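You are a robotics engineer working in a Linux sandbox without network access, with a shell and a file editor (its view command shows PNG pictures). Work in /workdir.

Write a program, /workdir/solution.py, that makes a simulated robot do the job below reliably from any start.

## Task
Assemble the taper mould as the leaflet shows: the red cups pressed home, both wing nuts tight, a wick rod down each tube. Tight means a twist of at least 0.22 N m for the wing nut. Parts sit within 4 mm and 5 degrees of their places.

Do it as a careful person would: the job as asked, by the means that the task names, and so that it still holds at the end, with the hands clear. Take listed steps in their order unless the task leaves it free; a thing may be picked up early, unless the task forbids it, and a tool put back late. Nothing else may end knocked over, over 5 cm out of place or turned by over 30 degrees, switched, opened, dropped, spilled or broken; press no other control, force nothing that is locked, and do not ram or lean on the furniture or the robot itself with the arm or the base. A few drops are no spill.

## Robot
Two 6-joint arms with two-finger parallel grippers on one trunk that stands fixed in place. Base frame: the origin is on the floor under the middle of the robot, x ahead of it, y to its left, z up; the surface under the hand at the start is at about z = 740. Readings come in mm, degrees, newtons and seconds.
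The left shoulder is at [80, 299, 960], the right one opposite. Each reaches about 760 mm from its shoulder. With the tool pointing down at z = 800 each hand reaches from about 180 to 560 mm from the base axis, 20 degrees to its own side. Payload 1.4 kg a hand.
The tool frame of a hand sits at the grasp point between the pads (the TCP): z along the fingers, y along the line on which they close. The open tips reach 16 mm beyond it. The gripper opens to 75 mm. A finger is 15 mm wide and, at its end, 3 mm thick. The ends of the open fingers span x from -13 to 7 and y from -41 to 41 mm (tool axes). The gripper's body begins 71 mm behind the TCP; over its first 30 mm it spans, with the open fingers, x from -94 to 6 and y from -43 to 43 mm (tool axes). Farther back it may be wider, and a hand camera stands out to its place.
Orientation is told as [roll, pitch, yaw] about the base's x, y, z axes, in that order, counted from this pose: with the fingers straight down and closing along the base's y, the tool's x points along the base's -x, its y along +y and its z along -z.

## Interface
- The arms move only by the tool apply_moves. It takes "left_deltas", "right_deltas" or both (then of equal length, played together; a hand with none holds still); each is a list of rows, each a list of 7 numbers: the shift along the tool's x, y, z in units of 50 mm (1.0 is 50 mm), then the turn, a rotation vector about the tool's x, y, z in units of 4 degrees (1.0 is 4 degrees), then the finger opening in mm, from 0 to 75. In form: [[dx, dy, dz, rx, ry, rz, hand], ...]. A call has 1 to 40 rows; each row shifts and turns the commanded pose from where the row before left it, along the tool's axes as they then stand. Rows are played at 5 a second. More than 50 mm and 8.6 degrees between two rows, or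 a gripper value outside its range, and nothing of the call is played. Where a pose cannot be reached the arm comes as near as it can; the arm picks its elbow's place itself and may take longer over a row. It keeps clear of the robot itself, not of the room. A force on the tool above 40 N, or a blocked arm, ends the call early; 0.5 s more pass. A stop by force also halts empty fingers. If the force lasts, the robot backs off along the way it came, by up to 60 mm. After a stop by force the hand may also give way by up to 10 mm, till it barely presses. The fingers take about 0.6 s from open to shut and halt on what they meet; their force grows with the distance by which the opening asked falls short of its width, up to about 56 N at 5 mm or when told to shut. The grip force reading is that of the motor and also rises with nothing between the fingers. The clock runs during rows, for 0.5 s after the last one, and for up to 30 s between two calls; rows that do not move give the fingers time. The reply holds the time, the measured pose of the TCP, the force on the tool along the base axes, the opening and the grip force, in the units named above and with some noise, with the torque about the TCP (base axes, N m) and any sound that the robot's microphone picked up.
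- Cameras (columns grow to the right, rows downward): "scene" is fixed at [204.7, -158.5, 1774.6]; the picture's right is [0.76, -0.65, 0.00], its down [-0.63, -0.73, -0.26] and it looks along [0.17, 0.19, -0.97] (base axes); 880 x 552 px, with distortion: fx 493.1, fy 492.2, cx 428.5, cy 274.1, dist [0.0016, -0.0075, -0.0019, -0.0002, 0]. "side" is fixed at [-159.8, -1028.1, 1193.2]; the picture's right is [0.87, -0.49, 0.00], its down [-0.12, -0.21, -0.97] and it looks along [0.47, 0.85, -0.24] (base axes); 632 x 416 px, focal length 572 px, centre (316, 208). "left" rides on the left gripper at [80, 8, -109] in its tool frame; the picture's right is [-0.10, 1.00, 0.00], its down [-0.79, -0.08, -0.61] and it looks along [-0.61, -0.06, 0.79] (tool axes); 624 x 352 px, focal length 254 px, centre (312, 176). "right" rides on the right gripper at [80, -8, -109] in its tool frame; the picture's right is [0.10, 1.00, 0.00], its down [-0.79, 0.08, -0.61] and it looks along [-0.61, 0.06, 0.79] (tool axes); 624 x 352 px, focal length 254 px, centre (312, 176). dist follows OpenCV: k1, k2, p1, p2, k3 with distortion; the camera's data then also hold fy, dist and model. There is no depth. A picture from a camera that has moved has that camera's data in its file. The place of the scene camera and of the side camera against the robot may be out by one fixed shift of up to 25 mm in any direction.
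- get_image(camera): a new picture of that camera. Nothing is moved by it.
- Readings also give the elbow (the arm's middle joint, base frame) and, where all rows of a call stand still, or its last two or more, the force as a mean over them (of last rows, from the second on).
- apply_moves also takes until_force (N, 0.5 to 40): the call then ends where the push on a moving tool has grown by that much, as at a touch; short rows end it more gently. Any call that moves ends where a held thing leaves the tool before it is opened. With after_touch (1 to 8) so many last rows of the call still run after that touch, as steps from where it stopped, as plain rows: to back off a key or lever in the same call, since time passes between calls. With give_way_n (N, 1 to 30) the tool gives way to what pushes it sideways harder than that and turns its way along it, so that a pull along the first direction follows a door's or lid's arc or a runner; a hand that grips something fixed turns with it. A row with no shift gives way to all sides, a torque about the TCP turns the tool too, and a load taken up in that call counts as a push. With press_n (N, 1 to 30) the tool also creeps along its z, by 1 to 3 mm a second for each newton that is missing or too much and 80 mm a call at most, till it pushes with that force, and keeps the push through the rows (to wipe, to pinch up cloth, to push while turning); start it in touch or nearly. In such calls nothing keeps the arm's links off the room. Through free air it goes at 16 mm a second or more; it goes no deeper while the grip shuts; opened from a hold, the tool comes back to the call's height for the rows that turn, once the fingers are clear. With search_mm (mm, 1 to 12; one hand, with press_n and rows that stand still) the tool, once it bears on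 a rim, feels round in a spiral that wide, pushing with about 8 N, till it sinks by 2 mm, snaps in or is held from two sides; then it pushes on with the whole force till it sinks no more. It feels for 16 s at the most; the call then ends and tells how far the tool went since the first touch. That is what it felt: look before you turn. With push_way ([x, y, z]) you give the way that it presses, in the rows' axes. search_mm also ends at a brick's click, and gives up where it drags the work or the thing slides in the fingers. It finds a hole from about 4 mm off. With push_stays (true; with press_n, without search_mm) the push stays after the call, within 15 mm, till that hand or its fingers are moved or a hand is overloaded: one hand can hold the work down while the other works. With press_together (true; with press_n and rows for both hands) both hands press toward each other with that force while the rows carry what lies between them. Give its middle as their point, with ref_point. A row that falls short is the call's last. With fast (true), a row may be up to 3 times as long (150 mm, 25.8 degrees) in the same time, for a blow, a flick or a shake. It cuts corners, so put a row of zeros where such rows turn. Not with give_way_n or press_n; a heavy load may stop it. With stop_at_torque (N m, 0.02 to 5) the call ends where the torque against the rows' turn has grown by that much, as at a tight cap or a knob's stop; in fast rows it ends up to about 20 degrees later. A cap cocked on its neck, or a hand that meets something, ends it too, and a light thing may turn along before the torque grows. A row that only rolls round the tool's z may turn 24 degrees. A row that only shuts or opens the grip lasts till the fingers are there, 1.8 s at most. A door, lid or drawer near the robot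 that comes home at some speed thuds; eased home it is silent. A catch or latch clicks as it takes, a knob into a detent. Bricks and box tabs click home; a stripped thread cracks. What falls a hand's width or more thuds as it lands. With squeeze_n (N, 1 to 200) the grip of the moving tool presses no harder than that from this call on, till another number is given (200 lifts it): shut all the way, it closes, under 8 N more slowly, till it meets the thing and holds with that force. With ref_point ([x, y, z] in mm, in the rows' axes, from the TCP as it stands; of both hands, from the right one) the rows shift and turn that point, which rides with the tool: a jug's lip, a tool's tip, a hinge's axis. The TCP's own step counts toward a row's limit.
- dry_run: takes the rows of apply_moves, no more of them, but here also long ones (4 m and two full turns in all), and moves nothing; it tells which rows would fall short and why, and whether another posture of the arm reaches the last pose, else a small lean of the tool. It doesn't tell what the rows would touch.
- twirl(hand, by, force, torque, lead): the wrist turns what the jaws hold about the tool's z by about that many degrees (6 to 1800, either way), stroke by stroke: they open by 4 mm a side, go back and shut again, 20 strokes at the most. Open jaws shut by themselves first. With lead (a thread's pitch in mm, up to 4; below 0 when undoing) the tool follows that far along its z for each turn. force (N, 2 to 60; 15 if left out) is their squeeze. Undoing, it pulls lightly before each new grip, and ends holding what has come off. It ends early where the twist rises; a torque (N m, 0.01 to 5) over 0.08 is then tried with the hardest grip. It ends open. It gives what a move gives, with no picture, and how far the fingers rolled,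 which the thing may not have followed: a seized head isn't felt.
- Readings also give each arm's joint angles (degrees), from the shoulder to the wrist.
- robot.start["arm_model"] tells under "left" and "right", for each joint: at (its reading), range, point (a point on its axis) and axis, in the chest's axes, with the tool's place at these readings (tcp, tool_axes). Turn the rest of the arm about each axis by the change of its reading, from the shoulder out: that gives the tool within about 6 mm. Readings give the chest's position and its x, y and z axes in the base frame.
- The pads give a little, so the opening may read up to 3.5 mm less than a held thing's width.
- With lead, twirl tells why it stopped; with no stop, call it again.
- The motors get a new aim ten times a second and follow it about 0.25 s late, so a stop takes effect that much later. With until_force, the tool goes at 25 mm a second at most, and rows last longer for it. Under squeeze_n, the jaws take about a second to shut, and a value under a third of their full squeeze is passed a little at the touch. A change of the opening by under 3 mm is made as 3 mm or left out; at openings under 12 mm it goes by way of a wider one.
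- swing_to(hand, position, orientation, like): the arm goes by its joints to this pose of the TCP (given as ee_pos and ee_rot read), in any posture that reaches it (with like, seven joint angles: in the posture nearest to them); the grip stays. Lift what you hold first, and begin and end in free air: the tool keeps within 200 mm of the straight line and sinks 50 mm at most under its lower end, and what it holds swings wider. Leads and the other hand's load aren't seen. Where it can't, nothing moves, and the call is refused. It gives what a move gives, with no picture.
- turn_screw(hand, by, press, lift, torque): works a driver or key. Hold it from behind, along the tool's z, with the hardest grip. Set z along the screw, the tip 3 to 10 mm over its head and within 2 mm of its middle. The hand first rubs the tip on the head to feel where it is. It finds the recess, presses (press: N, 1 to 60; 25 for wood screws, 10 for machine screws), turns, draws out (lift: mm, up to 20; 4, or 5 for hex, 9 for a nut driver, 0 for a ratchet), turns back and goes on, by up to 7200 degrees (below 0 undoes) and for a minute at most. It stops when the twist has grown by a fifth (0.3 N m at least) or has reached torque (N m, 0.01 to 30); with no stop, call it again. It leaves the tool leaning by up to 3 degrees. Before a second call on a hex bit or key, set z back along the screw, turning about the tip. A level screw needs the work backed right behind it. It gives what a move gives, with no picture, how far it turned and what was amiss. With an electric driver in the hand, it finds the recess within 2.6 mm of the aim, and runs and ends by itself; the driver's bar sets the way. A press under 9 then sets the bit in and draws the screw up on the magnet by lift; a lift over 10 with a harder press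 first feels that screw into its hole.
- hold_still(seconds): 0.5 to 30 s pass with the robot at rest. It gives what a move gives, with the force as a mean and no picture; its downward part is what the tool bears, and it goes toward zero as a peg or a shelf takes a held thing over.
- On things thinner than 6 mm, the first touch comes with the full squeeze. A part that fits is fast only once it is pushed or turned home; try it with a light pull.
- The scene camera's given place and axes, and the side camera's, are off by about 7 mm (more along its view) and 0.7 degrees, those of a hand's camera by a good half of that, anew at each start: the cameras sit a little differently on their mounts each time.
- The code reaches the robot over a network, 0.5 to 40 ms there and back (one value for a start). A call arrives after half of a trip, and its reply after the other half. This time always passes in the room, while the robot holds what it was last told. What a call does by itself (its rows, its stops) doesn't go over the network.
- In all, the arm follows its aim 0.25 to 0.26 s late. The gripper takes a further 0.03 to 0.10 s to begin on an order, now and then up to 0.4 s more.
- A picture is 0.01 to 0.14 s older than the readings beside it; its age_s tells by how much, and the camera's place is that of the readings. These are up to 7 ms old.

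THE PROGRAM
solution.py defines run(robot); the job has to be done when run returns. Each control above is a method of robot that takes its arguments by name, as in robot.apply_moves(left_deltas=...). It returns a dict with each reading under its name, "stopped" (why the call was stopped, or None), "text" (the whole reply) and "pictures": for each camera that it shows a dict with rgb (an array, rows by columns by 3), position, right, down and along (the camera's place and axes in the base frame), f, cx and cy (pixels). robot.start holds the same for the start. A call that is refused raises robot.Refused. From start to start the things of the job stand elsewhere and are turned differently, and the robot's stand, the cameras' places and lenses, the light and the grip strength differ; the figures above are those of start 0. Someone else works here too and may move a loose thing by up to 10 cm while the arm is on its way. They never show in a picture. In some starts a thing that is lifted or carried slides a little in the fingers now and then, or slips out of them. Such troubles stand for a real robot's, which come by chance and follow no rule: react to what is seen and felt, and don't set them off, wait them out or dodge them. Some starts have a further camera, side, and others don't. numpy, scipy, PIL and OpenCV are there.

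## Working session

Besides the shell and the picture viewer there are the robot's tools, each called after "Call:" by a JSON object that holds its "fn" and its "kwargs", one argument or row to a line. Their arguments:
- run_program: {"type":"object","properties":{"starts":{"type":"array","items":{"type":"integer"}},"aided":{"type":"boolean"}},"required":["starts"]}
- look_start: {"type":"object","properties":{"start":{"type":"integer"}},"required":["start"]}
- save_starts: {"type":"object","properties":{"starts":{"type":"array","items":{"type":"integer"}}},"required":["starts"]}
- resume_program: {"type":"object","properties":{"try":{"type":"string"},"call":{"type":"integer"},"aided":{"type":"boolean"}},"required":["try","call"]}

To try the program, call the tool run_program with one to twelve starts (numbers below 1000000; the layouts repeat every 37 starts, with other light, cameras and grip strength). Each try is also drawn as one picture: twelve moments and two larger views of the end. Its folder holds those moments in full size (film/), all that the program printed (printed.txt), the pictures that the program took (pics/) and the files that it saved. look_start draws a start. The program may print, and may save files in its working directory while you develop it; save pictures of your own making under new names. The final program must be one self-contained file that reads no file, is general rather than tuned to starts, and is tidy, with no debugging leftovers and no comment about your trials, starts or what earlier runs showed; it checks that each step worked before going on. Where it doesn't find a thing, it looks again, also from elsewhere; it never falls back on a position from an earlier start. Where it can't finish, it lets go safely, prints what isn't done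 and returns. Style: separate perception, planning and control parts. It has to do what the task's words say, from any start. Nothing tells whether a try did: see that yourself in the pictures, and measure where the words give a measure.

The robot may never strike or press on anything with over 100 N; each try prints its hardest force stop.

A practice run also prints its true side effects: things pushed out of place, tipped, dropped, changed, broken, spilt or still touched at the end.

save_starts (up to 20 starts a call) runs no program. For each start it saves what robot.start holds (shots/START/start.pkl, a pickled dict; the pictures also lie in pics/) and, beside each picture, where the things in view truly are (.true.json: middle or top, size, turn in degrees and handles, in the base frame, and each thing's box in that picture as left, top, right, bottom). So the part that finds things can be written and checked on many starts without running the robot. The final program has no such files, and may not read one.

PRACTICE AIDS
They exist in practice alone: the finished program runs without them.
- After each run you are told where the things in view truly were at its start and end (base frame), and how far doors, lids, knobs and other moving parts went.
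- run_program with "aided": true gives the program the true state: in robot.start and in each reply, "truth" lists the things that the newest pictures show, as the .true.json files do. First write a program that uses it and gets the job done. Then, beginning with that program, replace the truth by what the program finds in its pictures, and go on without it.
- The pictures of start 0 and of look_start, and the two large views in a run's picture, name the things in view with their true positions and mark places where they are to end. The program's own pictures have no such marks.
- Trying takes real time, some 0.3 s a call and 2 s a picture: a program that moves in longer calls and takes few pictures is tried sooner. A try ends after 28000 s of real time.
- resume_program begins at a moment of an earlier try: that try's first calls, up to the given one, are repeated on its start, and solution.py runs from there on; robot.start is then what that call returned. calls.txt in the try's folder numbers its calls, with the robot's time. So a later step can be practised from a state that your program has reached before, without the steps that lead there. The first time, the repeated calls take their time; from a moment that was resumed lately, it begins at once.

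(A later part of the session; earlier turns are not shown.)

Call:
{"fn": "run_program", "kwargs": {
  "starts": [0,1,2,3],
  "aided": true
}}

```text
start 0: the program ran to its end; ended at 243 s after 186 calls; force stops 0; side effects: none; picture: runs/004_start0/film.png
truly, at the start (base frame, mm): mould tube middle [367.0, 179.0, 794.0], turned 23.0 degrees; wick rod middle [364.0, -290.0, 810.0], turned -90.0 degrees; mould tube middle [372.0, 121.0, 794.0], turned 68.0 degrees; wick rod middle [434.0, -291.0, 810.0], turned -90.0 degrees; mould tube middle [458.0, 365.0, 794.0], turned 141.0 degrees; wick rod middle [504.0, -290.0, 810.0], turned -90.0 degrees; mould tube middle [506.0, 271.0, 794.0], turned 41.0 degrees; wick rod middle [576.0, -290.0, 810.0], turned -90.0 degrees; guide plate middle [587.0, 30.0, 771.0], turned -90.0 degrees; tip cup middle [461.0, 443.0, 756.0], turned -175.0 degrees; tip cup middle [371.0, 288.0, 768.0], turned -156.0 degrees; tip cup middle [323.0, 5.0, 768.0], turned -21.0 degrees; tip cup middle [658.0, 273.0, 756.0], turned 88.0 degrees; wing nut middle [371.0, -221.0, 760.0], turned -45.0 degrees; wing nut middle [563.0, -155.0, 760.0], turned -54.0 degrees; mould base middle [460.0, 30.0, 812.0], turned -90.0 degrees
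truly, at the end (base frame, mm): mould tube middle [367.0, 179.0, 794.0], turned 23.0 degrees; wick rod middle [364.0, -290.0, 810.0], turned -90.0 degrees; mould tube middle [372.0, 121.0, 794.0], turned 68.0 degrees; wick rod middle [434.0, -291.0, 810.0], turned -90.0 degrees; mould tube middle [458.0, 365.0, 794.0], turned 141.0 degrees; wick rod middle [504.0, -290.0, 810.0], turned -90.0 degrees; mould tube middle [506.0, 271.0, 794.0], turned 41.0 degrees; wick rod middle [576.0, -290.0, 810.0], turned -90.0 degrees; guide plate middle [587.0, 30.0, 771.0], turned -90.0 degrees; tip cup middle [461.0, 443.0, 756.0], turned -175.0 degrees; tip cup middle [371.0, 288.0, 768.0], turned -156.0 degrees; tip cup middle [323.0, 5.0, 768.0], turned -21.0 degrees; tip cup middle [658.0, 273.0, 756.0], turned 88.0 degrees; wing nut middle [371.0, -221.0, 760.0], turned -45.0 degrees; wing nut middle [563.0, -155.0, 760.0], turned -54.0 degrees; green work board middle [470.0, 30.0, 769.0], turned -90.0 degrees

start 1: the program ran to its end; ended at 243 s after 186 calls; force stops 0; side effects: none; picture: runs/004_start1/film.png
truly, at the start (base frame, mm): mould tube middle [460.0, 295.0, 794.0], turned -152.0 degrees; wick rod middle [414.0, -290.0, 810.0], turned -90.0 degrees; mould tube middle [586.0, 313.0, 794.0], turned 76.0 degrees; wick rod middle [484.0, -291.0, 810.0], turned -90.0 degrees; mould tube middle [390.0, 279.0, 794.0], turned 2.0 degrees; wick rod middle [554.0, -290.0, 810.0], turned -90.0 degrees; mould tube middle [389.0, 194.0, 794.0], turned 97.0 degrees; wick rod middle [626.0, -291.0, 810.0], turned -90.0 degrees; guide plate middle [637.0, 30.0, 771.0], turned -90.0 degrees; tip cup middle [369.0, -12.0, 768.0],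 turned 64.0 degrees; tip cup middle [634.0, 403.0, 768.0], turned 69.0 degrees; tip cup middle [609.0, 223.0, 768.0], turned -141.0 degrees; tip cup middle [463.0, 237.0, 768.0], turned -94.0 degrees; wing nut middle [612.0, -204.0, 760.0], turned -168.0 degrees; wing nut middle [507.0, -204.0, 760.0], turned -63.0 degrees
truly, at the end (base frame, mm): mould tube middle [460.0, 295.0, 794.0], turned -152.0 degrees; wick rod middle [414.0, -290.0, 810.0], turned -90.0 degrees; mould tube middle [586.0, 313.0, 794.0], turned 76.0 degrees; wick rod middle [484.0, -291.0, 810.0], turned -90.0 degrees; mould tube middle [390.0, 279.0, 794.0], turned 2.0 degrees; wick rod middle [554.0, -290.0, 810.0], turned -90.0 degrees; mould tube middle [389.0, 194.0, 794.0], turned 97.0 degrees; wick rod middle [626.0, -291.0, 810.0], turned -90.0 degrees; guide plate middle [637.0, 30.0, 771.0], turned -90.0 degrees; tip cup middle [369.0, -12.0, 768.0], turned 64.0 degrees; tip cup middle [634.0, 403.0, 768.0], turned 69.0 degrees; tip cup middle [609.0, 223.0, 768.0], turned -141.0 degrees; tip cup middle [463.0, 237.0, 768.0], turned -94.0 degrees; wing nut middle [612.0, -204.0, 760.0], turned -168.0 degrees; wing nut middle [507.0, -204.0, 760.0], turned -63.0 degrees; green work board middle [520.0, 30.0, 769.0], turned -90.0 degrees

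start 2: the program ran to its end; ended at 246 s after 186 calls; force stops 0; side effects: none; picture: runs/004_start2/film.png
truly, at the start (base frame, mm): mould tube middle [269.0, 94.0, 752.0], turned 89.0 degrees; wick rod middle [364.0, -340.0, 810.0], turned -90.0 degrees; mould tube middle [524.0, 239.0, 794.0], turned -31.0 degrees; wick rod middle [434.0, -341.0, 810.0], turned -90.0 degrees; mould tube middle [447.0, 244.0, 794.0], turned 161.0 degrees; wick rod middle [504.0, -340.0, 810.0], turned -90.0 degrees; mould tube middle [620.0, 319.0, 794.0], turned 99.0 degrees; wick rod middle [576.0, -340.0, 810.0], turned -90.0 degrees; guide plate middle [587.0, -20.0, 771.0], turned -90.0 degrees; tip cup middle [326.0, 178.0, 768.0], turned 16.0 degrees; tip cup middle [359.0, 24.0, 768.0], turned 128.0 degrees; tip cup middle [469.0, 196.0, 768.0], turned -77.0 degrees; tip cup middle [397.0, 349.0, 768.0], turned -74.0 degrees; wing nut middle [473.0, -415.0, 748.0], turned 29.0 degrees; wing nut middle [498.0, -275.0, 760.0], turned 78.0 degrees; mould base middle [460.0, -20.0, 812.0], turned -90.0 degrees
truly, at the end (base frame, mm): mould tube middle [269.0, 94.0, 752.0], turned 89.0 degrees; wick rod middle [364.0, -340.0, 810.0], turned -90.0 degrees; mould tube middle [524.0, 239.0, 794.0], turned -31.0 degrees; wick rod middle [434.0, -341.0, 810.0], turned -90.0 degrees; mould tube middle [447.0, 244.0, 794.0], turned 161.0 degrees; wick rod middle [504.0, -340.0, 810.0], turned -90.0 degrees; mould tube middle [620.0, 319.0, 794.0], turned 99.0 degrees; wick rod middle [576.0, -340.0, 810.0], turned -90.0 degrees; guide plate middle [587.0, -20.0, 771.0], turned -90.0 degrees; tip cup middle [326.0, 178.0, 768.0], turned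 16.0 degrees; tip cup middle [359.0, 24.0, 768.0], turned 128.0 degrees; tip cup middle [469.0, 196.0, 768.0], turned -77.0 degrees; tip cup middle [397.0, 349.0, 768.0], turned -74.0 degrees; wing nut middle [473.0, -415.0, 748.0], turned 29.0 degrees; wing nut middle [498.0, -275.0, 760.0], turned 78.0 degrees; green work board middle [470.0, -20.0, 769.0], turned -90.0 degrees

start 3: the program ran to its end; ended at 240 s after 186 calls; force stops 0; side effects: none; picture: runs/004_start3/film.png
truly, at the start (base frame, mm): mould tube middle [386.0, 38.0, 794.0], turned -176.0 degrees; wick rod middle [414.0, -339.0, 810.0], turned -90.0 degrees; mould tube middle [305.0, 35.0, 752.0], turned -93.0 degrees; wick rod middle [484.0, -340.0, 810.0], turned -90.0 degrees; mould tube middle [316.0, 216.0, 752.0], turned -89.0 degrees; wick rod middle [554.0, -340.0, 810.0], turned -90.0 degrees; mould tube middle [421.0, 150.0, 794.0], turned 128.0 degrees; wick rod middle [626.0, -340.0, 810.0], turned -90.0 degrees; guide plate middle [637.0, -20.0, 771.0], turned -90.0 degrees; tip cup middle [613.0, 159.0, 768.0], turned -177.0 degrees; tip cup middle [404.0, -92.0, 768.0], turned -124.0 degrees; tip cup middle [503.0, 213.0, 768.0], turned -19.0 degrees; tip cup middle [529.0, 385.0, 756.0], turned 2.0 degrees; wing nut middle [536.0, -217.0, 760.0], turned -39.0 degrees; wing nut middle [635.0, -232.0, 760.0], turned -76.0 degrees; mould base middle [510.0, -20.0, 812.0], turned -90.0 degrees
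truly, at the end (base frame, mm): mould tube middle [386.0, 38.0, 794.0], turned -176.0 degrees; wick rod middle [414.0, -339.0, 810.0], turned -90.0 degrees; mould tube middle [305.0, 35.0, 752.0], turned -93.0 degrees; wick rod middle [484.0, -340.0, 810.0], turned -90.0 degrees; mould tube middle [316.0, 216.0, 752.0], turned -89.0 degrees; wick rod middle [554.0, -340.0, 810.0], turned -90.0 degrees; mould tube middle [421.0, 150.0, 794.0], turned 128.0 degrees; wick rod middle [626.0, -340.0, 810.0], turned -90.0 degrees; guide plate middle [637.0, -20.0, 771.0], turned -90.0 degrees; tip cup middle [613.0, 159.0, 768.0], turned -177.0 degrees; tip cup middle [404.0, -92.0, 768.0], turned -124.0 degrees; tip cup middle [503.0, 213.0, 768.0], turned -19.0 degrees; tip cup middle [529.0, 385.0, 756.0], turned 2.0 degrees; wing nut middle [536.0, -217.0, 760.0], turned -39.0 degrees; wing nut middle [635.0, -232.0, 760.0], turned -76.0 degrees; mould base middle [510.0, -20.0, 812.0], turned -90.0 degrees
```

```bash
cd /workdir; cat > dev/rect.py <<'EOF'
import pickle,json,numpy as np,cv2
def proj(p,X):
    d=X-p['position']; x=d@p['right']/(d@p['along']); y=d@p['down']/(d@p['along'])
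    if 'dist' in p:
        k1,k2,p1,p2,k3=p['dist']; r2=x*x+y*y; k=1+k1*r2+k2*r2**2+k3*r2**3
        x,y=x*k+2*p1*x*y+p2*(r2+2*x*x),y*k+p1*(r2+2*y*y)+2*p2*x*y
    return np.stack([p['cx']+p['f']*x,p['cy']+p.get('fy',p['f'])*y],-1)
def base_of(s):
    d=json.load(open(f'/workdir/shots/{s}/pics/000_scene.true.json'))
    pl=[t for t in d['things'] if t['name']=='guide plate'][0]['centre']
    return np.array([pl[0]-127,pl[1],0.])
EOF
python3 -c "
import sys; sys.path.insert(0,'dev')
from rect import *
for s in range(37):
    p=pickle.load(open(f'shots/{s}/start.pkl','rb'))['pictures']['scene']; b=base_of(s)
    print(s,round(np.linalg.norm(p['position']-b-[0,0,753])/p['f'],2),round(np.linalg.norm((p['position']-b)[:2])),p['dist'][:2],end=' | ')
s=26
p=pickle.load(open(f'shots/{s}/start.pkl','rb'))['pictures']['scene']; b=base_of(s)
X,Y=np.meshgrid(np.arange(220,-220,-.5),np.arange(450,-450,-.5),indexing='ij')
uv=proj(p,np.stack([X,Y,X*0+753],-1)+b).astype('f4')
im=cv2.remap(p['rgb'],uv[...,0],uv[...,1],cv2.INTER_CUBIC)
for v in range(-400,401,50):
    cv2.line(im,((450-v)*2,0),((450-v)*2,880),(255,255,0),1) if v%100==0 else 0; cv2.putText(im,str(v),((450-v)*2,15),0,.5,(255,255,255))
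for v in range(-200,201,100):
    cv2.line(im,(0,(220-v)*2),(1800,(220-v)*2),(255,255,0),1); cv2.putText(im,str(v),(0,(220-v)*2),0,.5,(255,255,255))
cv2.imwrite('tmp/a.png',im[...,::-1])
"
```

```text
0 2.17 317 [ 0.0016 -0.0075] | 1 1.96 483 [ 0.0016 -0.0075] | 2 2.27 111 [ 0.0016 -0.0075] | 3 1.91 338 [ 0.0016 -0.0075] | 4 1.6 380 [ 0.0016 -0.0075] | 5 1.68 161 [ 0.0016 -0.0075] | 6 1.51 285 [ 0.0016 -0.0075] | 7 2.08 420 [ 0.0016 -0.0075] | 8 1.96 456 [ 0.0016 -0.0075] | 9 2.0 464 [ 0.0016 -0.0075] | 10 2.14 221 [ 0.0016 -0.0075] | 11 1.66 205 [ 0.0016 -0.0075] | 12 1.66 269 [ 0.0016 -0.0075] | 13 2.03 162 [ 0.0016 -0.0075] | 14 2.32 191 [ 0.0016 -0.0075] | 15 2.09 304 [ 0.0016 -0.0075] | 16 2.06 259 [ 0.0016 -0.0075] | 17 1.76 390 [ 0.0016 -0.0075] | 18 2.08 115 [ 0.0016 -0.0075] | 19 1.56 368 [ 0.0016 -0.0075] | 20 1.94 256 [ 0.0016 -0.0075] | 21 1.88 495 [ 0.0016 -0.0075] | 22 1.5 472 [ 0.0016 -0.0075] | 23 1.48 437 [ 0.0016 -0.0075] | 24 1.55 239 [ 0.0016 -0.0075] | 25 2.12 207 [ 0.0016 -0.0075] | 26 1.77 214 [ 0.0016 -0.0075] | 27 1.47 292 [ 0.0016 -0.0075] | 28 1.99 131 [ 0.0016 -0.0075] | 29 1.98 417 [ 0.0016 -0.0075] | 30 1.66 316 [ 0.0016 -0.0075] | 31 1.84 461 [ 0.0016 -0.0075] | 32 1.62 252 [ 0.0016 -0.0075] | 33 2.1 475 [ 0.0016 -0.0075] | 34 1.91 435 [ 0.0016 -0.0075] | 35 1.65 288 [ 0.0016 -0.0075] | 36 2.18 155 [ 0.0016 -0.0075] | 
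```

View /workdir/tmp/a.png

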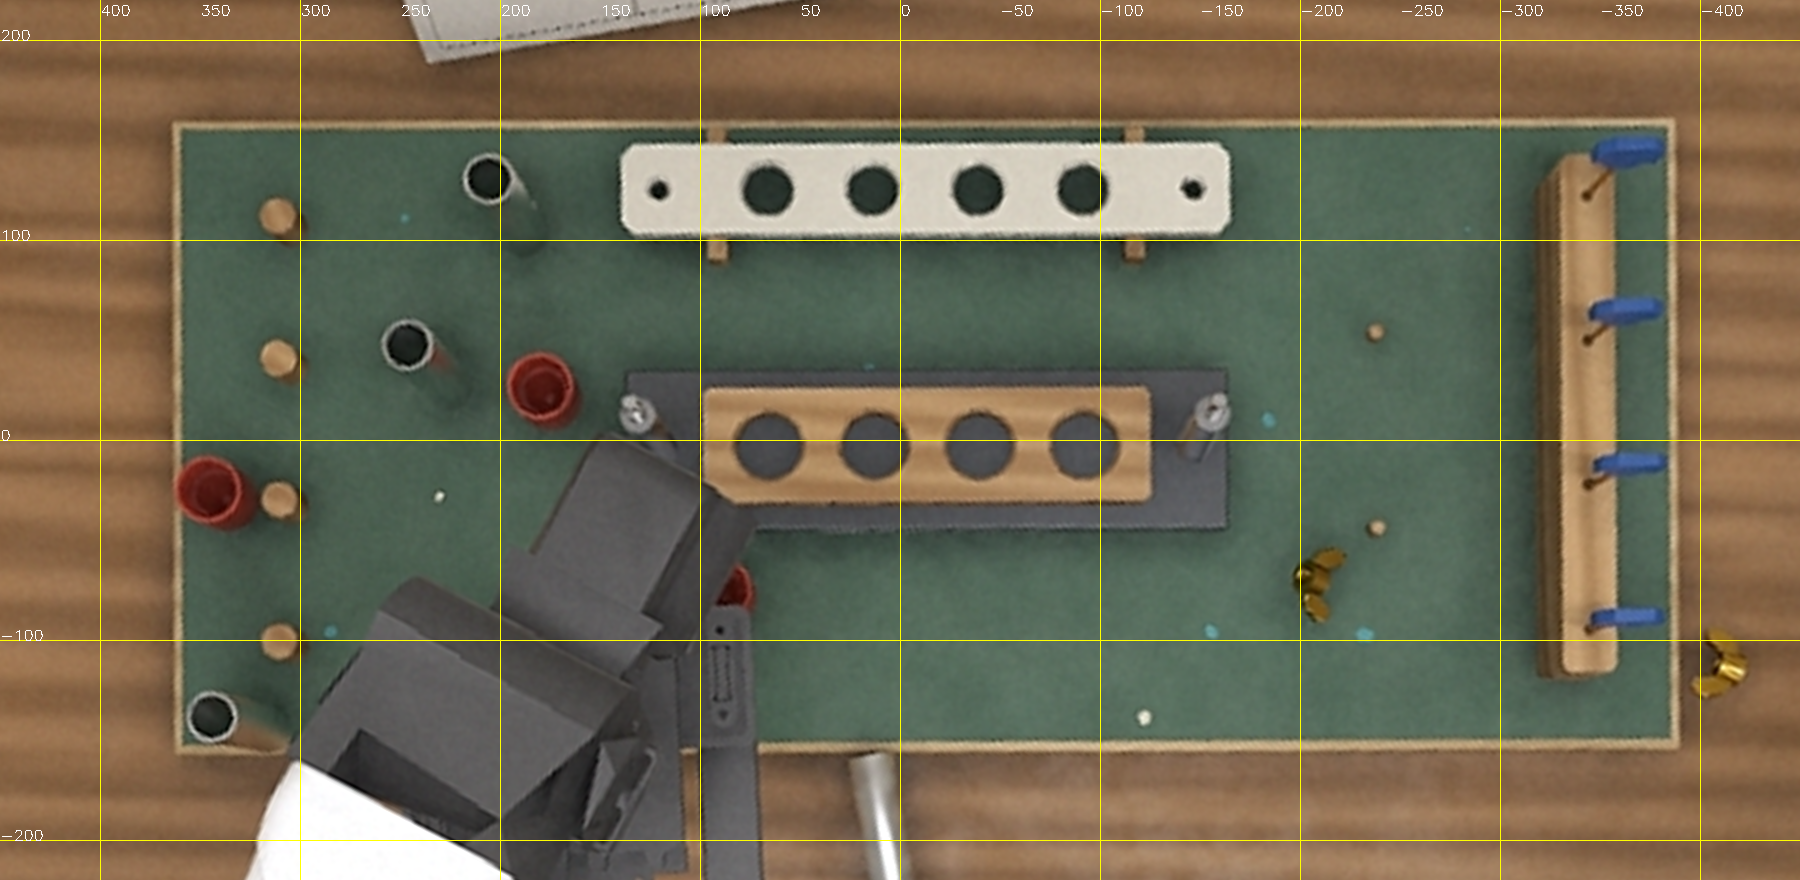

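```bash
cd /workdir; python3 -c "
import pickle,numpy as np,cv2
R=pickle.load(open('runs/004_start0/rec.pkl','rb'))
F=[r for r in R if r['tag']=='fing']
ims=[]
for r in F:
    print(r['cam'],r['st'][r['cam']+'_gripper_width'],r['st'][r['cam']+'_finger_force'],end=' | ')
for i in (0,3,5,11):
    im=F[i]['pic']['rgb'][90:,100:550].astype(float)/255
    im=cv2.resize((im**0.55*255).astype('u1'),None,fx=2,fy=2,interpolation=cv2.INTER_CUBIC); ims.append(im)
cv2.imwrite('tmp/a.png',np.vstack([np.hstack(ims[:2]),np.hstack(ims[2:])])[...,::-1])
print(F[0]['truth'][:2])
"
```

```text
left 75.0 0.1 | left 60.1 0.1 | left 44.9 0.0 | left 30.0 0.1 | left 14.9 0.0 | left 0.0 43.7 | right 75.0 0.1 | right 60.1 0.0 | right 44.9 0.0 | right 30.0 0.0 | right 14.9 0.1 | right 0.0 42.8 | [{'name': 'mould tube', 'centre': [367.0, 179.0, 794.0], 'size': [24.0, 24.0, 82.0], 'yaw': 23.0, 'tilt': 0, 'foot_top_z': [753.0, 835.0]}, {'name': 'wick rod', 'centre': [364.0, -290.0, 810.0], 'size': [30.0, 6.0, 114.0], 'yaw': -90.0, 'tilt': 1, 'foot_top_z': [753.0, 867.0]}]
```

View /workdir/tmp/a.png

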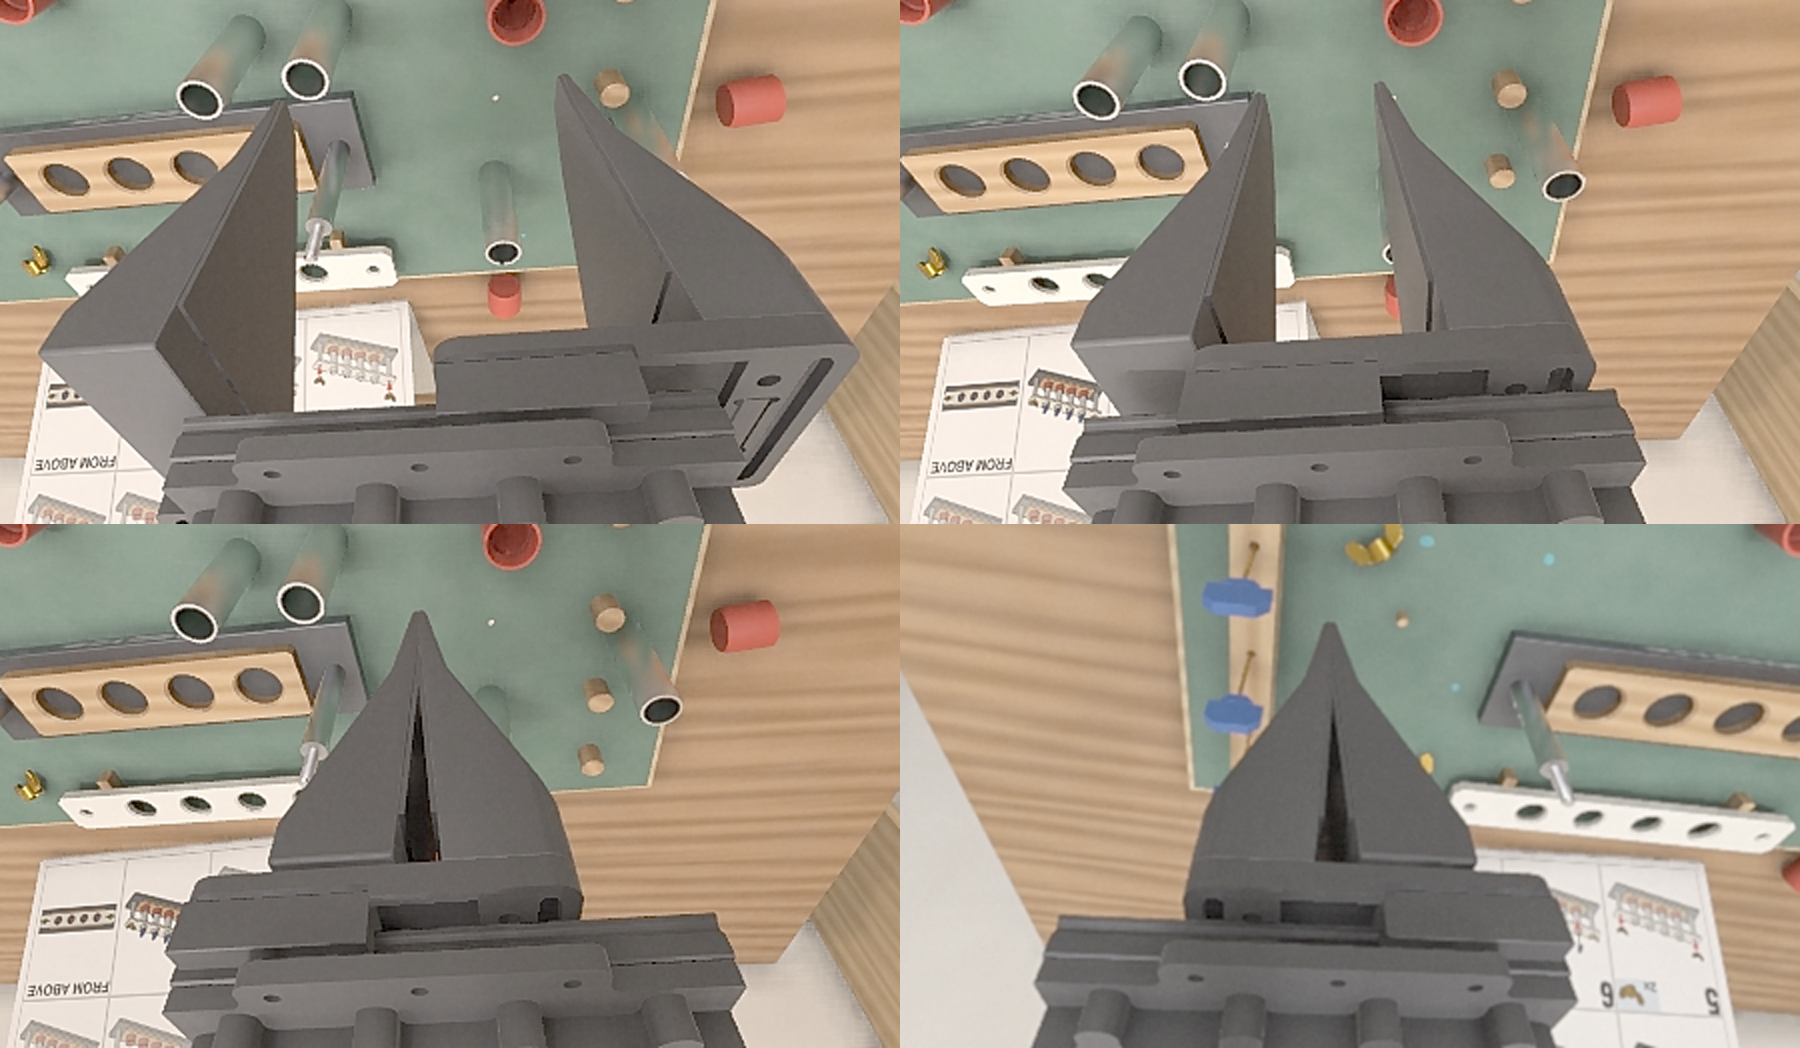

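```bash
cd /workdir; cat > dev/vis0.py <<'EOF'
import numpy as np,cv2,pickle,sys
from kin0 import *
from rect import base_of
def expm(v): return cv2.Rodrigues(np.asarray(v,float))[0]
def logm(R): return Ro.from_matrix(R).as_rotvec()
class View:
    def __init__(s,p):
        s.img=p['rgb'].astype('f4'); s.f=np.array([p['f'],p.get('fy',p['f'])]); s.c=np.array([p['cx']-.5,p['cy']-.5]); s.dist=p.get('dist')
        M=np.stack([p['right'],p['down'],p['along']],1); u,_,vt=np.linalg.svd(M); s.R=u@vt; s.t=np.array(p['position'],float)
        s.mask=np.ones(s.img.shape[:2],bool)
    def project(s,X):
        d=(X-s.t)@s.R; z=np.maximum(d[...,2:],1.); x=d[...,:2]/z
        if s.dist is not None:
            k1,k2,p1,p2,k3=s.dist; a,b=x[...,0],x[...,1]; r2=np.minimum(a*a+b*b,4); k=1+k1*r2+k2*r2**2
            x=np.stack([a*k+2*p1*a*b+p2*(r2+2*a*a),b*k+p1*(r2+2*b*b)+2*p2*a*b],-1)
        return x*s.f+s.c
    def ray(s,uv):
        x=(np.asarray(uv,float)-s.c)/s.f
        return np.concatenate([x,np.ones(x.shape[:-1]+(1,))],-1)@s.R.T
    def hit(s,uv,z):
        d=s.ray(uv); return s.t+d*((z-s.t[2])/d[...,2:])
    def ok(s,uv):
        h,w=s.mask.shape; i=np.clip(np.round(uv),0,[w-1,h-1]).astype(int)
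        return (uv>2).all(-1)&(uv<[w-3,h-3]).all(-1)&s.mask[i[...,1],i[...,0]]
def measure(v,X,T,O,W,reach):
    uv=v.project(X); t=v.project(X+.1*T)-uv; t/=np.linalg.norm(t,axis=1,keepdims=True)+1e-12
    n=np.stack([t[:,1],-t[:,0]],1); n*=np.sign((n*(v.project(X+.1*O)-uv)).sum(1))[:,None]
    s=np.arange(-reach-3,reach+3.01,.5); prof=0
    for k in(-1,0,1):
        P=(uv[:,None]+k*t[:,None]+s[None,:,None]*n[:,None]).astype('f4')
        prof=prof+cv2.remap(v.img,P[...,0],P[...,1],cv2.INTER_LINEAR,borderMode=cv2.BORDER_REPLICATE)/3
    L=np.einsum('nsc,nc->ns',np.log(prof+12),W)
    step=L[:,9:-3]-L[:,3:-9]; sc=s[6:-6]
    i=np.argmax(np.minimum(step,1.2)*(1-.5*(sc/reach)**2),1); r=np.arange(len(i)); st=step[r,i]; i=i+6
    d=prof[r,i+4]-prof[r,i-4]
    k=np.arange(-3,4); g=np.einsum('nkc,nc->nk',prof[r[:,None],i[:,None]+k+1]-prof[r[:,None],i[:,None]+k-1],d)
    g=np.maximum(g-.4*g.max(1,keepdims=True),0)+1e-9
    off=s[i]+.5*(g*k).sum(1)/g.sum(1)
    q=uv+off[:,None]*n
    return q,n,(st>.15)&v.ok(uv)&v.ok(q)&((X-v.t)@v.R[:,2]>20),off
def seg(a,b,O,W,sp=6):
    a,b=np.array(a,float),np.array(b,float); L=np.linalg.norm(b-a); n=max(2,int(L/sp)); u=(np.arange(n)+.5)/n
    return a+u[:,None]*(b-a),np.tile((b-a)/L,(n,1)),np.tile(O,(n,1)).astype(float),np.tile(W,(n,1)).astype(float)
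def circ(c,r,W,n=24):
    a=np.arange(n)*2*np.pi/n; O=np.stack([np.cos(a),np.sin(a),0*a],1)
    return np.array(c)+r*O,np.stack([-O[:,1],O[:,0],0*a],1),O,np.tile(W,(n,1)).astype(float)
def rect(x0,x1,y0,y1,zt,W,eye=None,zb=None,trim=3,nx=12,ny=40):
    out=[]
    for a,b,O,n in(((x0,y0+trim),(x0,y1-trim),(-1,0,0),ny),((x1,y0+trim),(x1,y1-trim),(1,0,0),ny),((x0+trim,y0),(x1-trim,y0),(0,-1,0),nx),((x0+trim,y1),(x1-trim,y1),(0,1,0),nx)):
        z=zb if zb is not None and np.dot(eye-[*a,zt],O)>0 else zt
        out.append(seg([*a,z],[*b,z],O,W,np.hypot(a[0]-b[0],a[1]-b[1])/(n+.5)))
    return out
def hidden(eye,X,boxes):
    d=eye-X; d=np.where(abs(d)<1e-9,1e-9,d); lo=(boxes[None,:,0]-X[:,None])/d[:,None]; hi=(boxes[None,:,1]-X[:,None])/d[:,None]
    a=np.minimum(lo,hi).max(2); b=np.maximum(lo,hi).min(2)
    return ((b>a)&(a*np.linalg.norm(d,axis=1)[:,None]>3)).any(1)
G=dict(mx0=-146.,mx1=166.,my=376.,bx=40.,by=150.,bz=765.,kx=28.,ky=110.,kz=775.,sr=17.,sp=52.,px=127.,pw=22.,pl=150.,pz=775.,hr=13.,hp=52.,st=132.,sh=5.,rx0=-112.,rx1=130.,ry0=-333.,ry1=-307.,rz=797.,
   gy=320.,gx=15.,gp=70.,gz=768.,gr=9.,qy=-230.,qx0=-40.,qx1=60.,qz=760.,qr=3.,zp=845.,pr=8.)
UNGREEN=(2,-2,0); GREEN=(-1,2,-1); DARK=(-.8,0,0)
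def board(g,eye):
    g=type('g',(),g); parts={}
    parts['mat']=rect(g.mx0,g.mx1,-g.my,g.my,753,UNGREEN,nx=40,ny=90)
    parts['base']=rect(-g.bx,g.bx,-g.by,g.by,g.bz,GREEN,eye,753)
    parts['block']=rect(-g.kx,g.kx,-g.ky,g.ky,g.kz,DARK,trim=6,nx=8,ny=30)
    parts['sock']=[circ([0,k*g.sp,g.kz],g.sr,(.8,0,0)) for k in(-1.5,-.5,.5,1.5)]
    parts['plate']=rect(g.px-g.pw,g.px+g.pw,-g.pl,g.pl,g.pz,(0,0,-.8),eye,767,trim=8,nx=5,ny=30)
    parts['holes']=[circ([g.px,k*g.hp,g.pz],g.hr,(0,0,.8),12) for k in(-1.5,-.5,.5,1.5)]+[circ([g.px,k*g.st,g.pz],g.sh,(0,0,.8),8) for k in(-1,1)]
    parts['rack']=rect(g.rx0,g.rx1,g.ry0,g.ry1,g.rz,(-2,2,0),eye,753,trim=6,nx=30,ny=3)
    parts['peg']=[circ([g.gx+k*g.gp,g.gy,g.gz],g.gr,(-.8,0,0),10) for k in(-1.5,-.5,.5,1.5)]
    parts['qpeg']=[circ([x,g.qy,g.qz],g.qr,(-.8,0,0),6) for x in(g.qx0,g.qx1)]
    names=np.concatenate([[k]*len(c[0]) for k,v in parts.items() for c in v])
    return [np.concatenate([c[i] for v in parts.values() for c in v]) for i in range(4)]+[names]
BOX=np.array([[[-39,-149,753],[39,149,764]],[[106,-149,767],[148,149,774]],[[-111,-332,753],[129,-308,796]],[[-8,124,753],[8,140,870]],[[-8,-140,753],[8,-124,870]]],float)
def jac(v,X,n):
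    d=(X-v.t)@v.R; z=d[:,2:]; a=n*v.f
    return np.concatenate([a/z,-(a*d[:,:2]).sum(1,keepdims=True)/z**2],1)@v.R.T
def locate(v,b,g=G,reaches=(30,30,20,12,6,3,3),sig=(15,.08)):
    t0,Rs=v.t.copy(),v.R.copy()
    for reach in reaches:
        X,T,O,W,nm=board(g,v.t-b); vis=~hidden(v.t-b,X,BOX); X=X+b
        if reach>10: vis&=np.isin(nm,['mat','base','plate','rack'])
        q,n,ok,off=measure(v,X,T,O,W,reach); ok&=vis
        for it in range(4):
            r=((q-v.project(X))*n).sum(1)[ok]; J=jac(v,X[ok],n[ok]); J=-np.concatenate([J,np.cross(X[ok]-v.t,J)],1)
            c=max(.6,reach/4); w=1/(1+(r/c)**2)**2/c**2
            P=np.diag([sig[0]**-2]*3+[sig[1]**-2]*3); e=np.r_[t0-v.t,logm(Rs@v.R.T)]
            H=J.T@(J*w[:,None])+P
            dx=np.linalg.solve(H,J.T@(w*r)+P@e); v.t=v.t+dx[:3]; v.R=expm(dx[3:])@v.R
    v.n_in=int((abs(r)<1).sum()); v.n_all=int((vis&v.ok(v.project(X))&((X-v.t)@v.R[:,2]>20)).sum()); v.cov=np.linalg.inv(H)
    return q,n,ok
def draw(v,X,scale=2,col=(255,0,255),im=None):
    if im is None: im=cv2.resize(v.img.astype('u1'),None,fx=scale,fy=scale,interpolation=cv2.INTER_CUBIC)
    for u in (v.project(X[(X-v.t)@v.R[:,2]>20])+.5)*scale-.5:
        if abs(u).max()<1e4: cv2.circle(im,(int(u[0]*8),int(u[1]*8)),9,col,-1,cv2.LINE_AA,3)
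    return im
EOF
cat > dev/t1.py <<'EOF'
from vis0 import *
ims=[];out=[]
for s in range(4):
    R=pickle.load(open(f'/workdir/runs/004_start{s}/rec.pkl','rb')); b=base_of(s)
    for side in('left','right'):
        rs=[r for r in R if r['cam']==side and r['tag']=='cal']
        st=np.stack([r['pic']['rgb'].max(2) for r in rs]); m=np.percentile(st,85,axis=0)<110
        m=cv2.morphologyEx(m.astype('u1'),cv2.MORPH_OPEN,np.ones((3,3))); m=cv2.dilate(m,np.ones((9,9)))==0
        for k,r in enumerate(rs):
            v=View(r['pic']); v.mask=m; t0,Rs=v.t.copy(),v.R.copy()
            locate(v,b); out.append((s,side,r,v))
            if s==0 and k<10: print(s,side,k,v.n_in,v.n_all,(v.t-t0).round(1),np.degrees(logm(v.R@Rs.T)).round(2))
            if s==0 and k in(0,1): ims.append(draw(v,board(G,v.t-b)[0]+b,1.5))
cv2.imwrite('/workdir/tmp/a.png',np.vstack([np.hstack(ims[:2]),np.hstack(ims[2:])])[...,::-1])
print(np.sort([o[3].n_in/o[3].n_all for o in out]).round(2)[::8])
pickle.dump(out,open('/workdir/tmp/loc.pkl','wb'))
EOF
cd dev; time python3 t1.py
```

```text
0 left 0 361 498 [ 1.7  4.8 -3.1] [-1.32 -2.65 -1.37]
0 left 1 246 315 [-1.  -2.7 -5.7] [-2.55  0.47 -1.1 ]
0 left 2 213 290 [-4.7 10.1 -0.9] [-0.32 -2.5  -1.5 ]
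0 left 3 249 357 [-2.6  7.6  0.9] [-1.15 -1.72 -1.27]
0 left 4 220 305 [-1.3  4.9 -3.4] [-0.66 -2.91 -1.55]
0 left 5 250 325 [-4.8  8.7  0.7] [-0.56 -1.64 -1.15]
0 left 6 154 302 [  2.1 -18.9   4.9] [ 1.91 -1.84 -1.57]
0 left 7 267 397 [ 1.2  2.6 -3.2] [-1.32 -1.23 -1.37]
0 left 8 158 245 [-6.6  6.7  3.6] [-0.14  0.04 -1.75]
0 left 9 310 430 [ 2.9  3.8 -2.4] [-1.51 -2.03 -1.47]
0 right 0 148 237 [-5.8  2.1 -0.5] [-2.27 -1.6  -0.16]
0 right 1 376 481 [-1.9  2.8  9.3] [-1.51 -1.73  0.27]
0 right 2 257 370 [-3.4  2.7  7.3] [-0.5  -1.88  0.39]
0 right 3 247 386 [-5.3  2.8 -0.2] [-1.87 -2.47  0.83]
0 right 4 222 334 [-6.9  1.6 -2.1] [-2.21 -2.4   0.1 ]
0 right 5 319 454 [-5.9  2.1 -1.5] [-0.82 -3.    0.64]
0 right 6 173 229 [-3.1  8.   1.4] [-3.39 -0.92  0.67]
0 right 7 190 291 [-4.3  1.9 -0.6] [-1.37 -2.22 -0.03]
0 right 8 325 533 [-4.2  0.8 -2.1] [-1.25 -2.8   0.82]
0 right 9 224 310 [-0.4  7.  13.2] [-2.1  -1.19  0.97]
[0.38 0.54 0.58 0.61 0.62 0.63 0.64 0.66 0.66 0.67 0.68 0.69 0.7  0.7
 0.71 0.71 0.72 0.72 0.72 0.73 0.74 0.74 0.74 0.75 0.75 0.76 0.77 0.77
 0.78 0.78 0.79 0.8  0.81 0.82 0.83 0.86]
real	0m22.140s
user	0m19.951s
sys	0m3.245s
```

View /workdir/tmp/a.png

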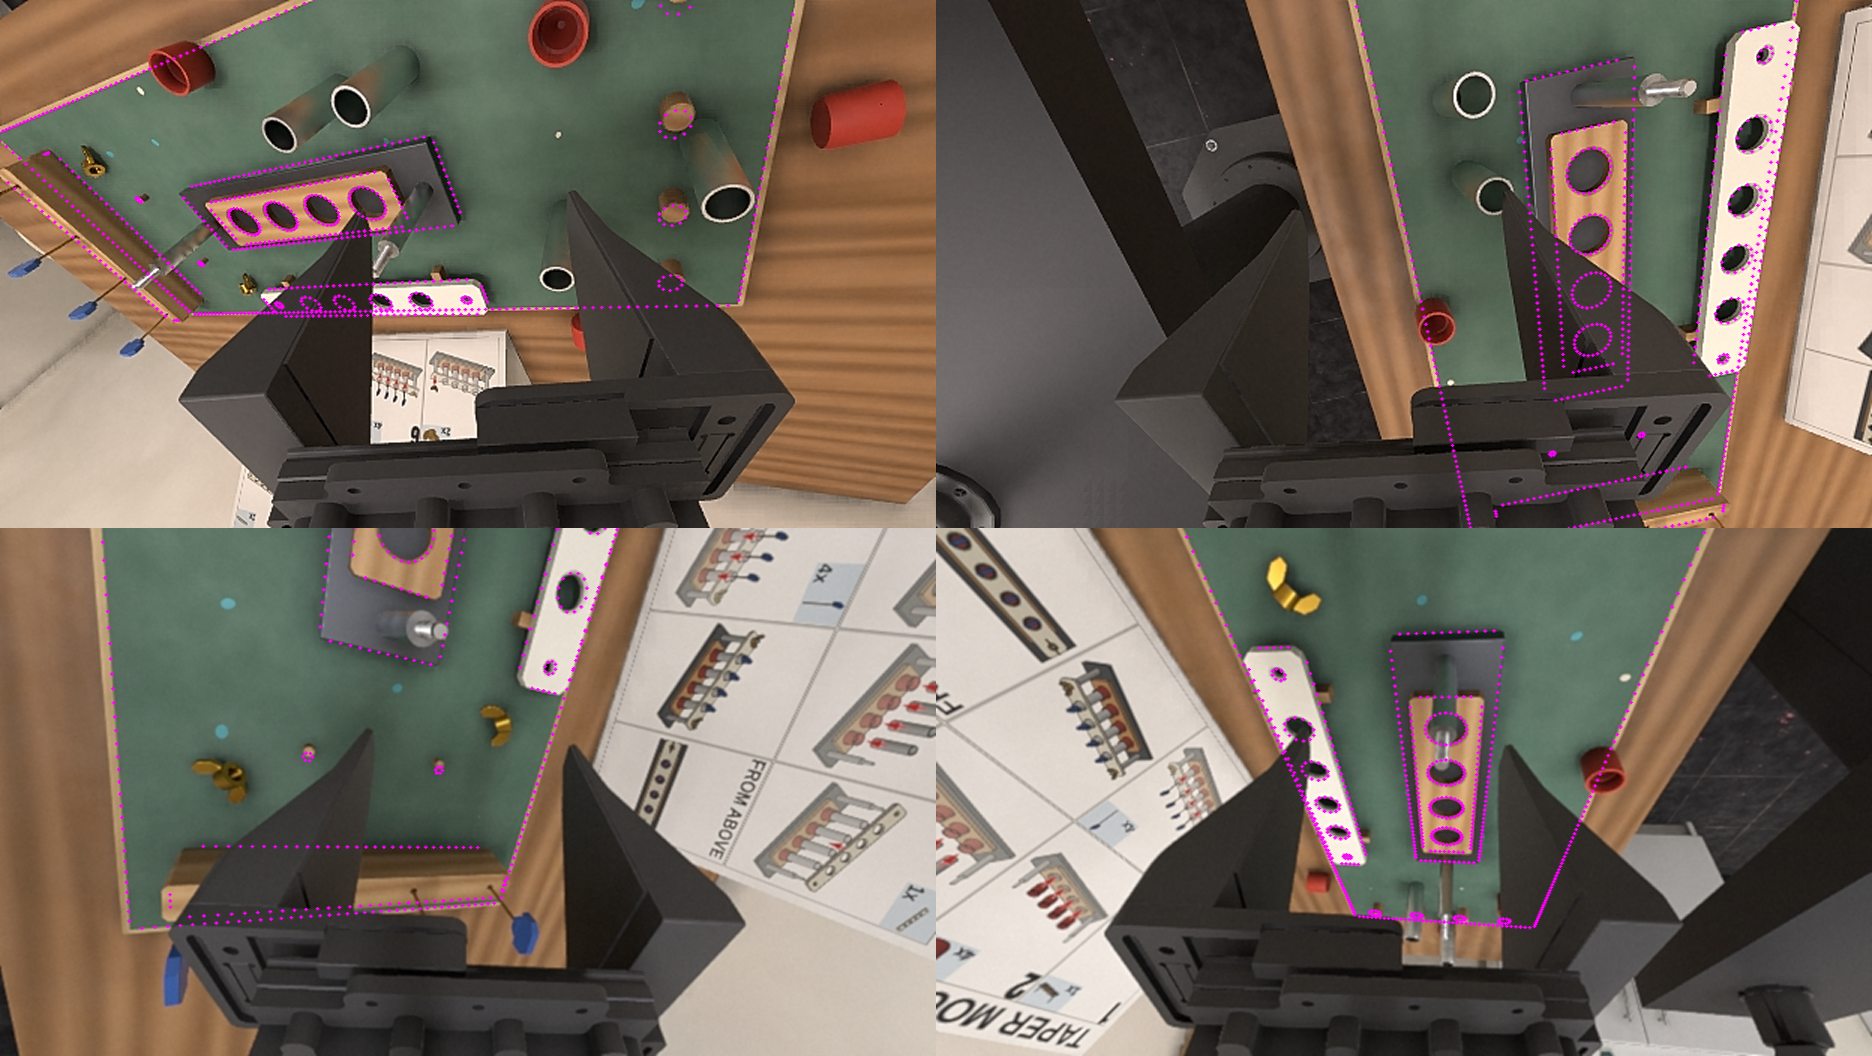

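```bash
cd /workdir; cat > dev/t2.py <<'EOF'
from vis0 import *
np.set_printoptions(precision=2,suppress=True,linewidth=200)
out=pickle.load(open('/workdir/tmp/loc.pkl','rb'))
g=dict(G); g.update(gx=15+0,gz=770)
keys=[k for k in g if k not in('zp','pr','px','pz')]
for it in range(7):
    H=np.eye(len(keys))/5**2; B=np.zeros(len(keys)); res={}
    for s,side,r,v in out[it%2::2]:
        b=base_of(s); reach=6 if it<3 else 3
        q,n,ok=locate(v,b,g,(reach,reach))
        if v.n_in<.55*v.n_all: continue
        X,_,_,_,nm=board(g,v.t-b); X=X+b; rr=((q-v.project(X))*n).sum(1)[ok]; Jx=jac(v,X[ok],n[ok]); Jc=-np.concatenate([Jx,np.cross(X[ok]-v.t,Jx)],1)
        Jg=np.stack([(((board({**g,k:g[k]+1e-3},v.t-b)[0]+b-X)[ok])*Jx).sum(1)/1e-3 for k in keys],1); Jg[abs(Jg)>50]=0
        c=1.5 if it<3 else .7; w=1/(1+(rr/c)**2)**2
        A=Jc.T@(Jc*w[:,None])+np.diag([.01]*3+[10]*3); C=Jg.T@(Jc*w[:,None]); K=C@np.linalg.inv(A)
        H+=Jg.T@(Jg*w[:,None])-K@C.T; B+=Jg.T@(w*rr)-K@(Jc.T@(w*rr))
        for k in set(nm): res.setdefault(k,[]).extend(rr[nm[ok]==k])
    d=np.linalg.solve(H,B)
    for k,x in zip(keys,d): g[k]+=x
print({k:round(float(x),2) for k,x in g.items()})
print({str(k):(len(x),round(float(np.median(np.abs(x))),2)) for k,x in res.items()})
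for s,side,r,v in out: locate(v,base_of(s),g,(12,6,3,2))
pickle.dump((g,out),open('/workdir/tmp/loc2.pkl','wb'))
EOF
cd dev; time python3 t2.py
```

```text
{'mx0': -145.94, 'mx1': 164.33, 'my': 375.94, 'bx': 38.55, 'by': 149.36, 'bz': 767.33, 'kx': 28.5, 'ky': 110.79, 'kz': 775.81, 'sr': 16.22, 'sp': 52.14, 'px': 127.0, 'pw': 22.54, 'pl': 150.85, 'pz': 775.0, 'hr': 12.48, 'hp': 52.12, 'st': 132.17, 'sh': 4.98, 'rx0': -115.83, 'rx1': 123.15, 'ry0': -334.1, 'ry1': -308.03, 'rz': 798.69, 'gy': 320.61, 'gx': 9.11, 'gp': 70.08, 'gz': 772.99, 'gr': 8.76, 'qy': -225.57, 'qx0': -39.62, 'qx1': 58.5, 'qz': 762.48, 'qr': 3.26, 'zp': 845.0, 'pr': 8.0}
{'block': (5454, 0.35), 'mat': (9725, 0.09), 'holes': (4998, 0.69), 'base': (6366, 0.5), 'peg': (1701, 0.19), 'rack': (2064, 0.14), 'qpeg': (717, 0.2), 'plate': (5406, 0.17), 'sock': (7196, 0.39)}
real	0m53.614s
user	0m50.869s
sys	0m2.699s
```

```bash
cd /workdir/dev; python3 - <<'EOF'
import re
s=open('vis0.py').read()
s=s.replace("""    d=prof[r,i+4]-prof[r,i-4]
""","""    prof=lin
    d=prof[r,i+4]-prof[r,i-4]
""")
s=s.replace("prof=0\n","prof=0;lin=0\n").replace("""borderMode=cv2.BORDER_REPLICATE)/3
""","""borderMode=cv2.BORDER_REPLICATE)/3
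        lin=lin+cv2.remap(v.lin,P[...,0],P[...,1],cv2.INTER_LINEAR,borderMode=cv2.BORDER_REPLICATE)/3
""").replace("s.img=p['rgb'].astype('f4');","s.img=p['rgb'].astype('f4');").replace("    def project(s,X):","    @property\n    def lin(s):\n        if CACHE[0] is not s: CACHE[:]=[s,(s.img/255)**2.2]\n        return CACHE[1]\n    def project(s,X):").replace("class View:","CACHE=[None,None]\nclass View:")
open('vis0.py','w').write(s)
s=open('t2.py').read()
s=s.replace("out=pickle.load(open('/workdir/tmp/loc.pkl','rb'))","g,out=pickle.load(open('/workdir/tmp/loc2.pkl','rb'))").replace("g=dict(G); g.update(gx=15+0,gz=770)","g.update(mx1=166,my=376,mx0=-146)").replace("'zp','pr','px','pz'","'zp','pr','my','mx0'").replace("reach=6 if it<3 else 3","reach=3").replace("loc2.pkl','wb'","loc3.pkl','wb'")
open('t2.py','w').write(s)
EOF
time python3 t2.py
cat > t3.py <<'EOF'
from vis0 import *
g,out=pickle.load(open('/workdir/tmp/loc3.pkl','rb'))
ims=[]
for tgt in ([0,78,775],[127,105,775]):
  c=[]
  for s,side,r,v in out:
    X=base_of(s)+tgt; u=v.project(X)
    if v.ok(u+np.array([[0,0],[45,45],[-45,45],[45,-45],[-45,-45]])).all(): c.append(((X-v.t)@v.R[:,2],len(c),s,v,u))
  c.sort()
  for d,_,s,v,u in c[0:9:3]:
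    im=draw(v,board(g,v.t-base_of(s))[0]+base_of(s),6); u=(u*6).astype(int); im=np.pad(im,((300,300),(300,300),(0,0)))
    ims.append(im[u[1]:u[1]+600,u[0]:u[0]+600])
cv2.imwrite('/workdir/tmp/a.png',np.vstack([np.hstack(ims[:3]),np.hstack(ims[3:])])[...,::-1])
EOF
python3 t3.py
```

```text
{'mx0': -146.0, 'mx1': 163.62, 'my': 376.0, 'bx': 38.69, 'by': 149.57, 'bz': 766.79, 'kx': 28.3, 'ky': 110.94, 'kz': 775.39, 'sr': 16.6, 'sp': 52.15, 'px': 127.61, 'pw': 23.53, 'pl': 151.62, 'pz': 772.4, 'hr': 12.26, 'hp': 52.23, 'st': 132.65, 'sh': 4.47, 'rx0': -115.82, 'rx1': 117.72, 'ry0': -333.99, 'ry1': -307.97, 'rz': 798.31, 'gy': 320.85, 'gx': 8.98, 'gp': 69.95, 'gz': 772.61, 'gr': 8.55, 'qy': -225.68, 'qx0': -39.62, 'qx1': 58.2, 'qz': 762.28, 'qr': 3.01, 'zp': 845.0, 'pr': 8.0}
{'mat': (9632, 0.1), 'holes': (5087, 0.28), 'peg': (1694, 0.19), 'base': (6440, 0.5), 'qpeg': (724, 0.2), 'block': (5505, 0.32), 'sock': (7239, 0.4), 'plate': (5396, 0.22), 'rack': (2056, 0.13)}
real	0m57.163s
user	0m55.546s
sys	0m1.529s
```

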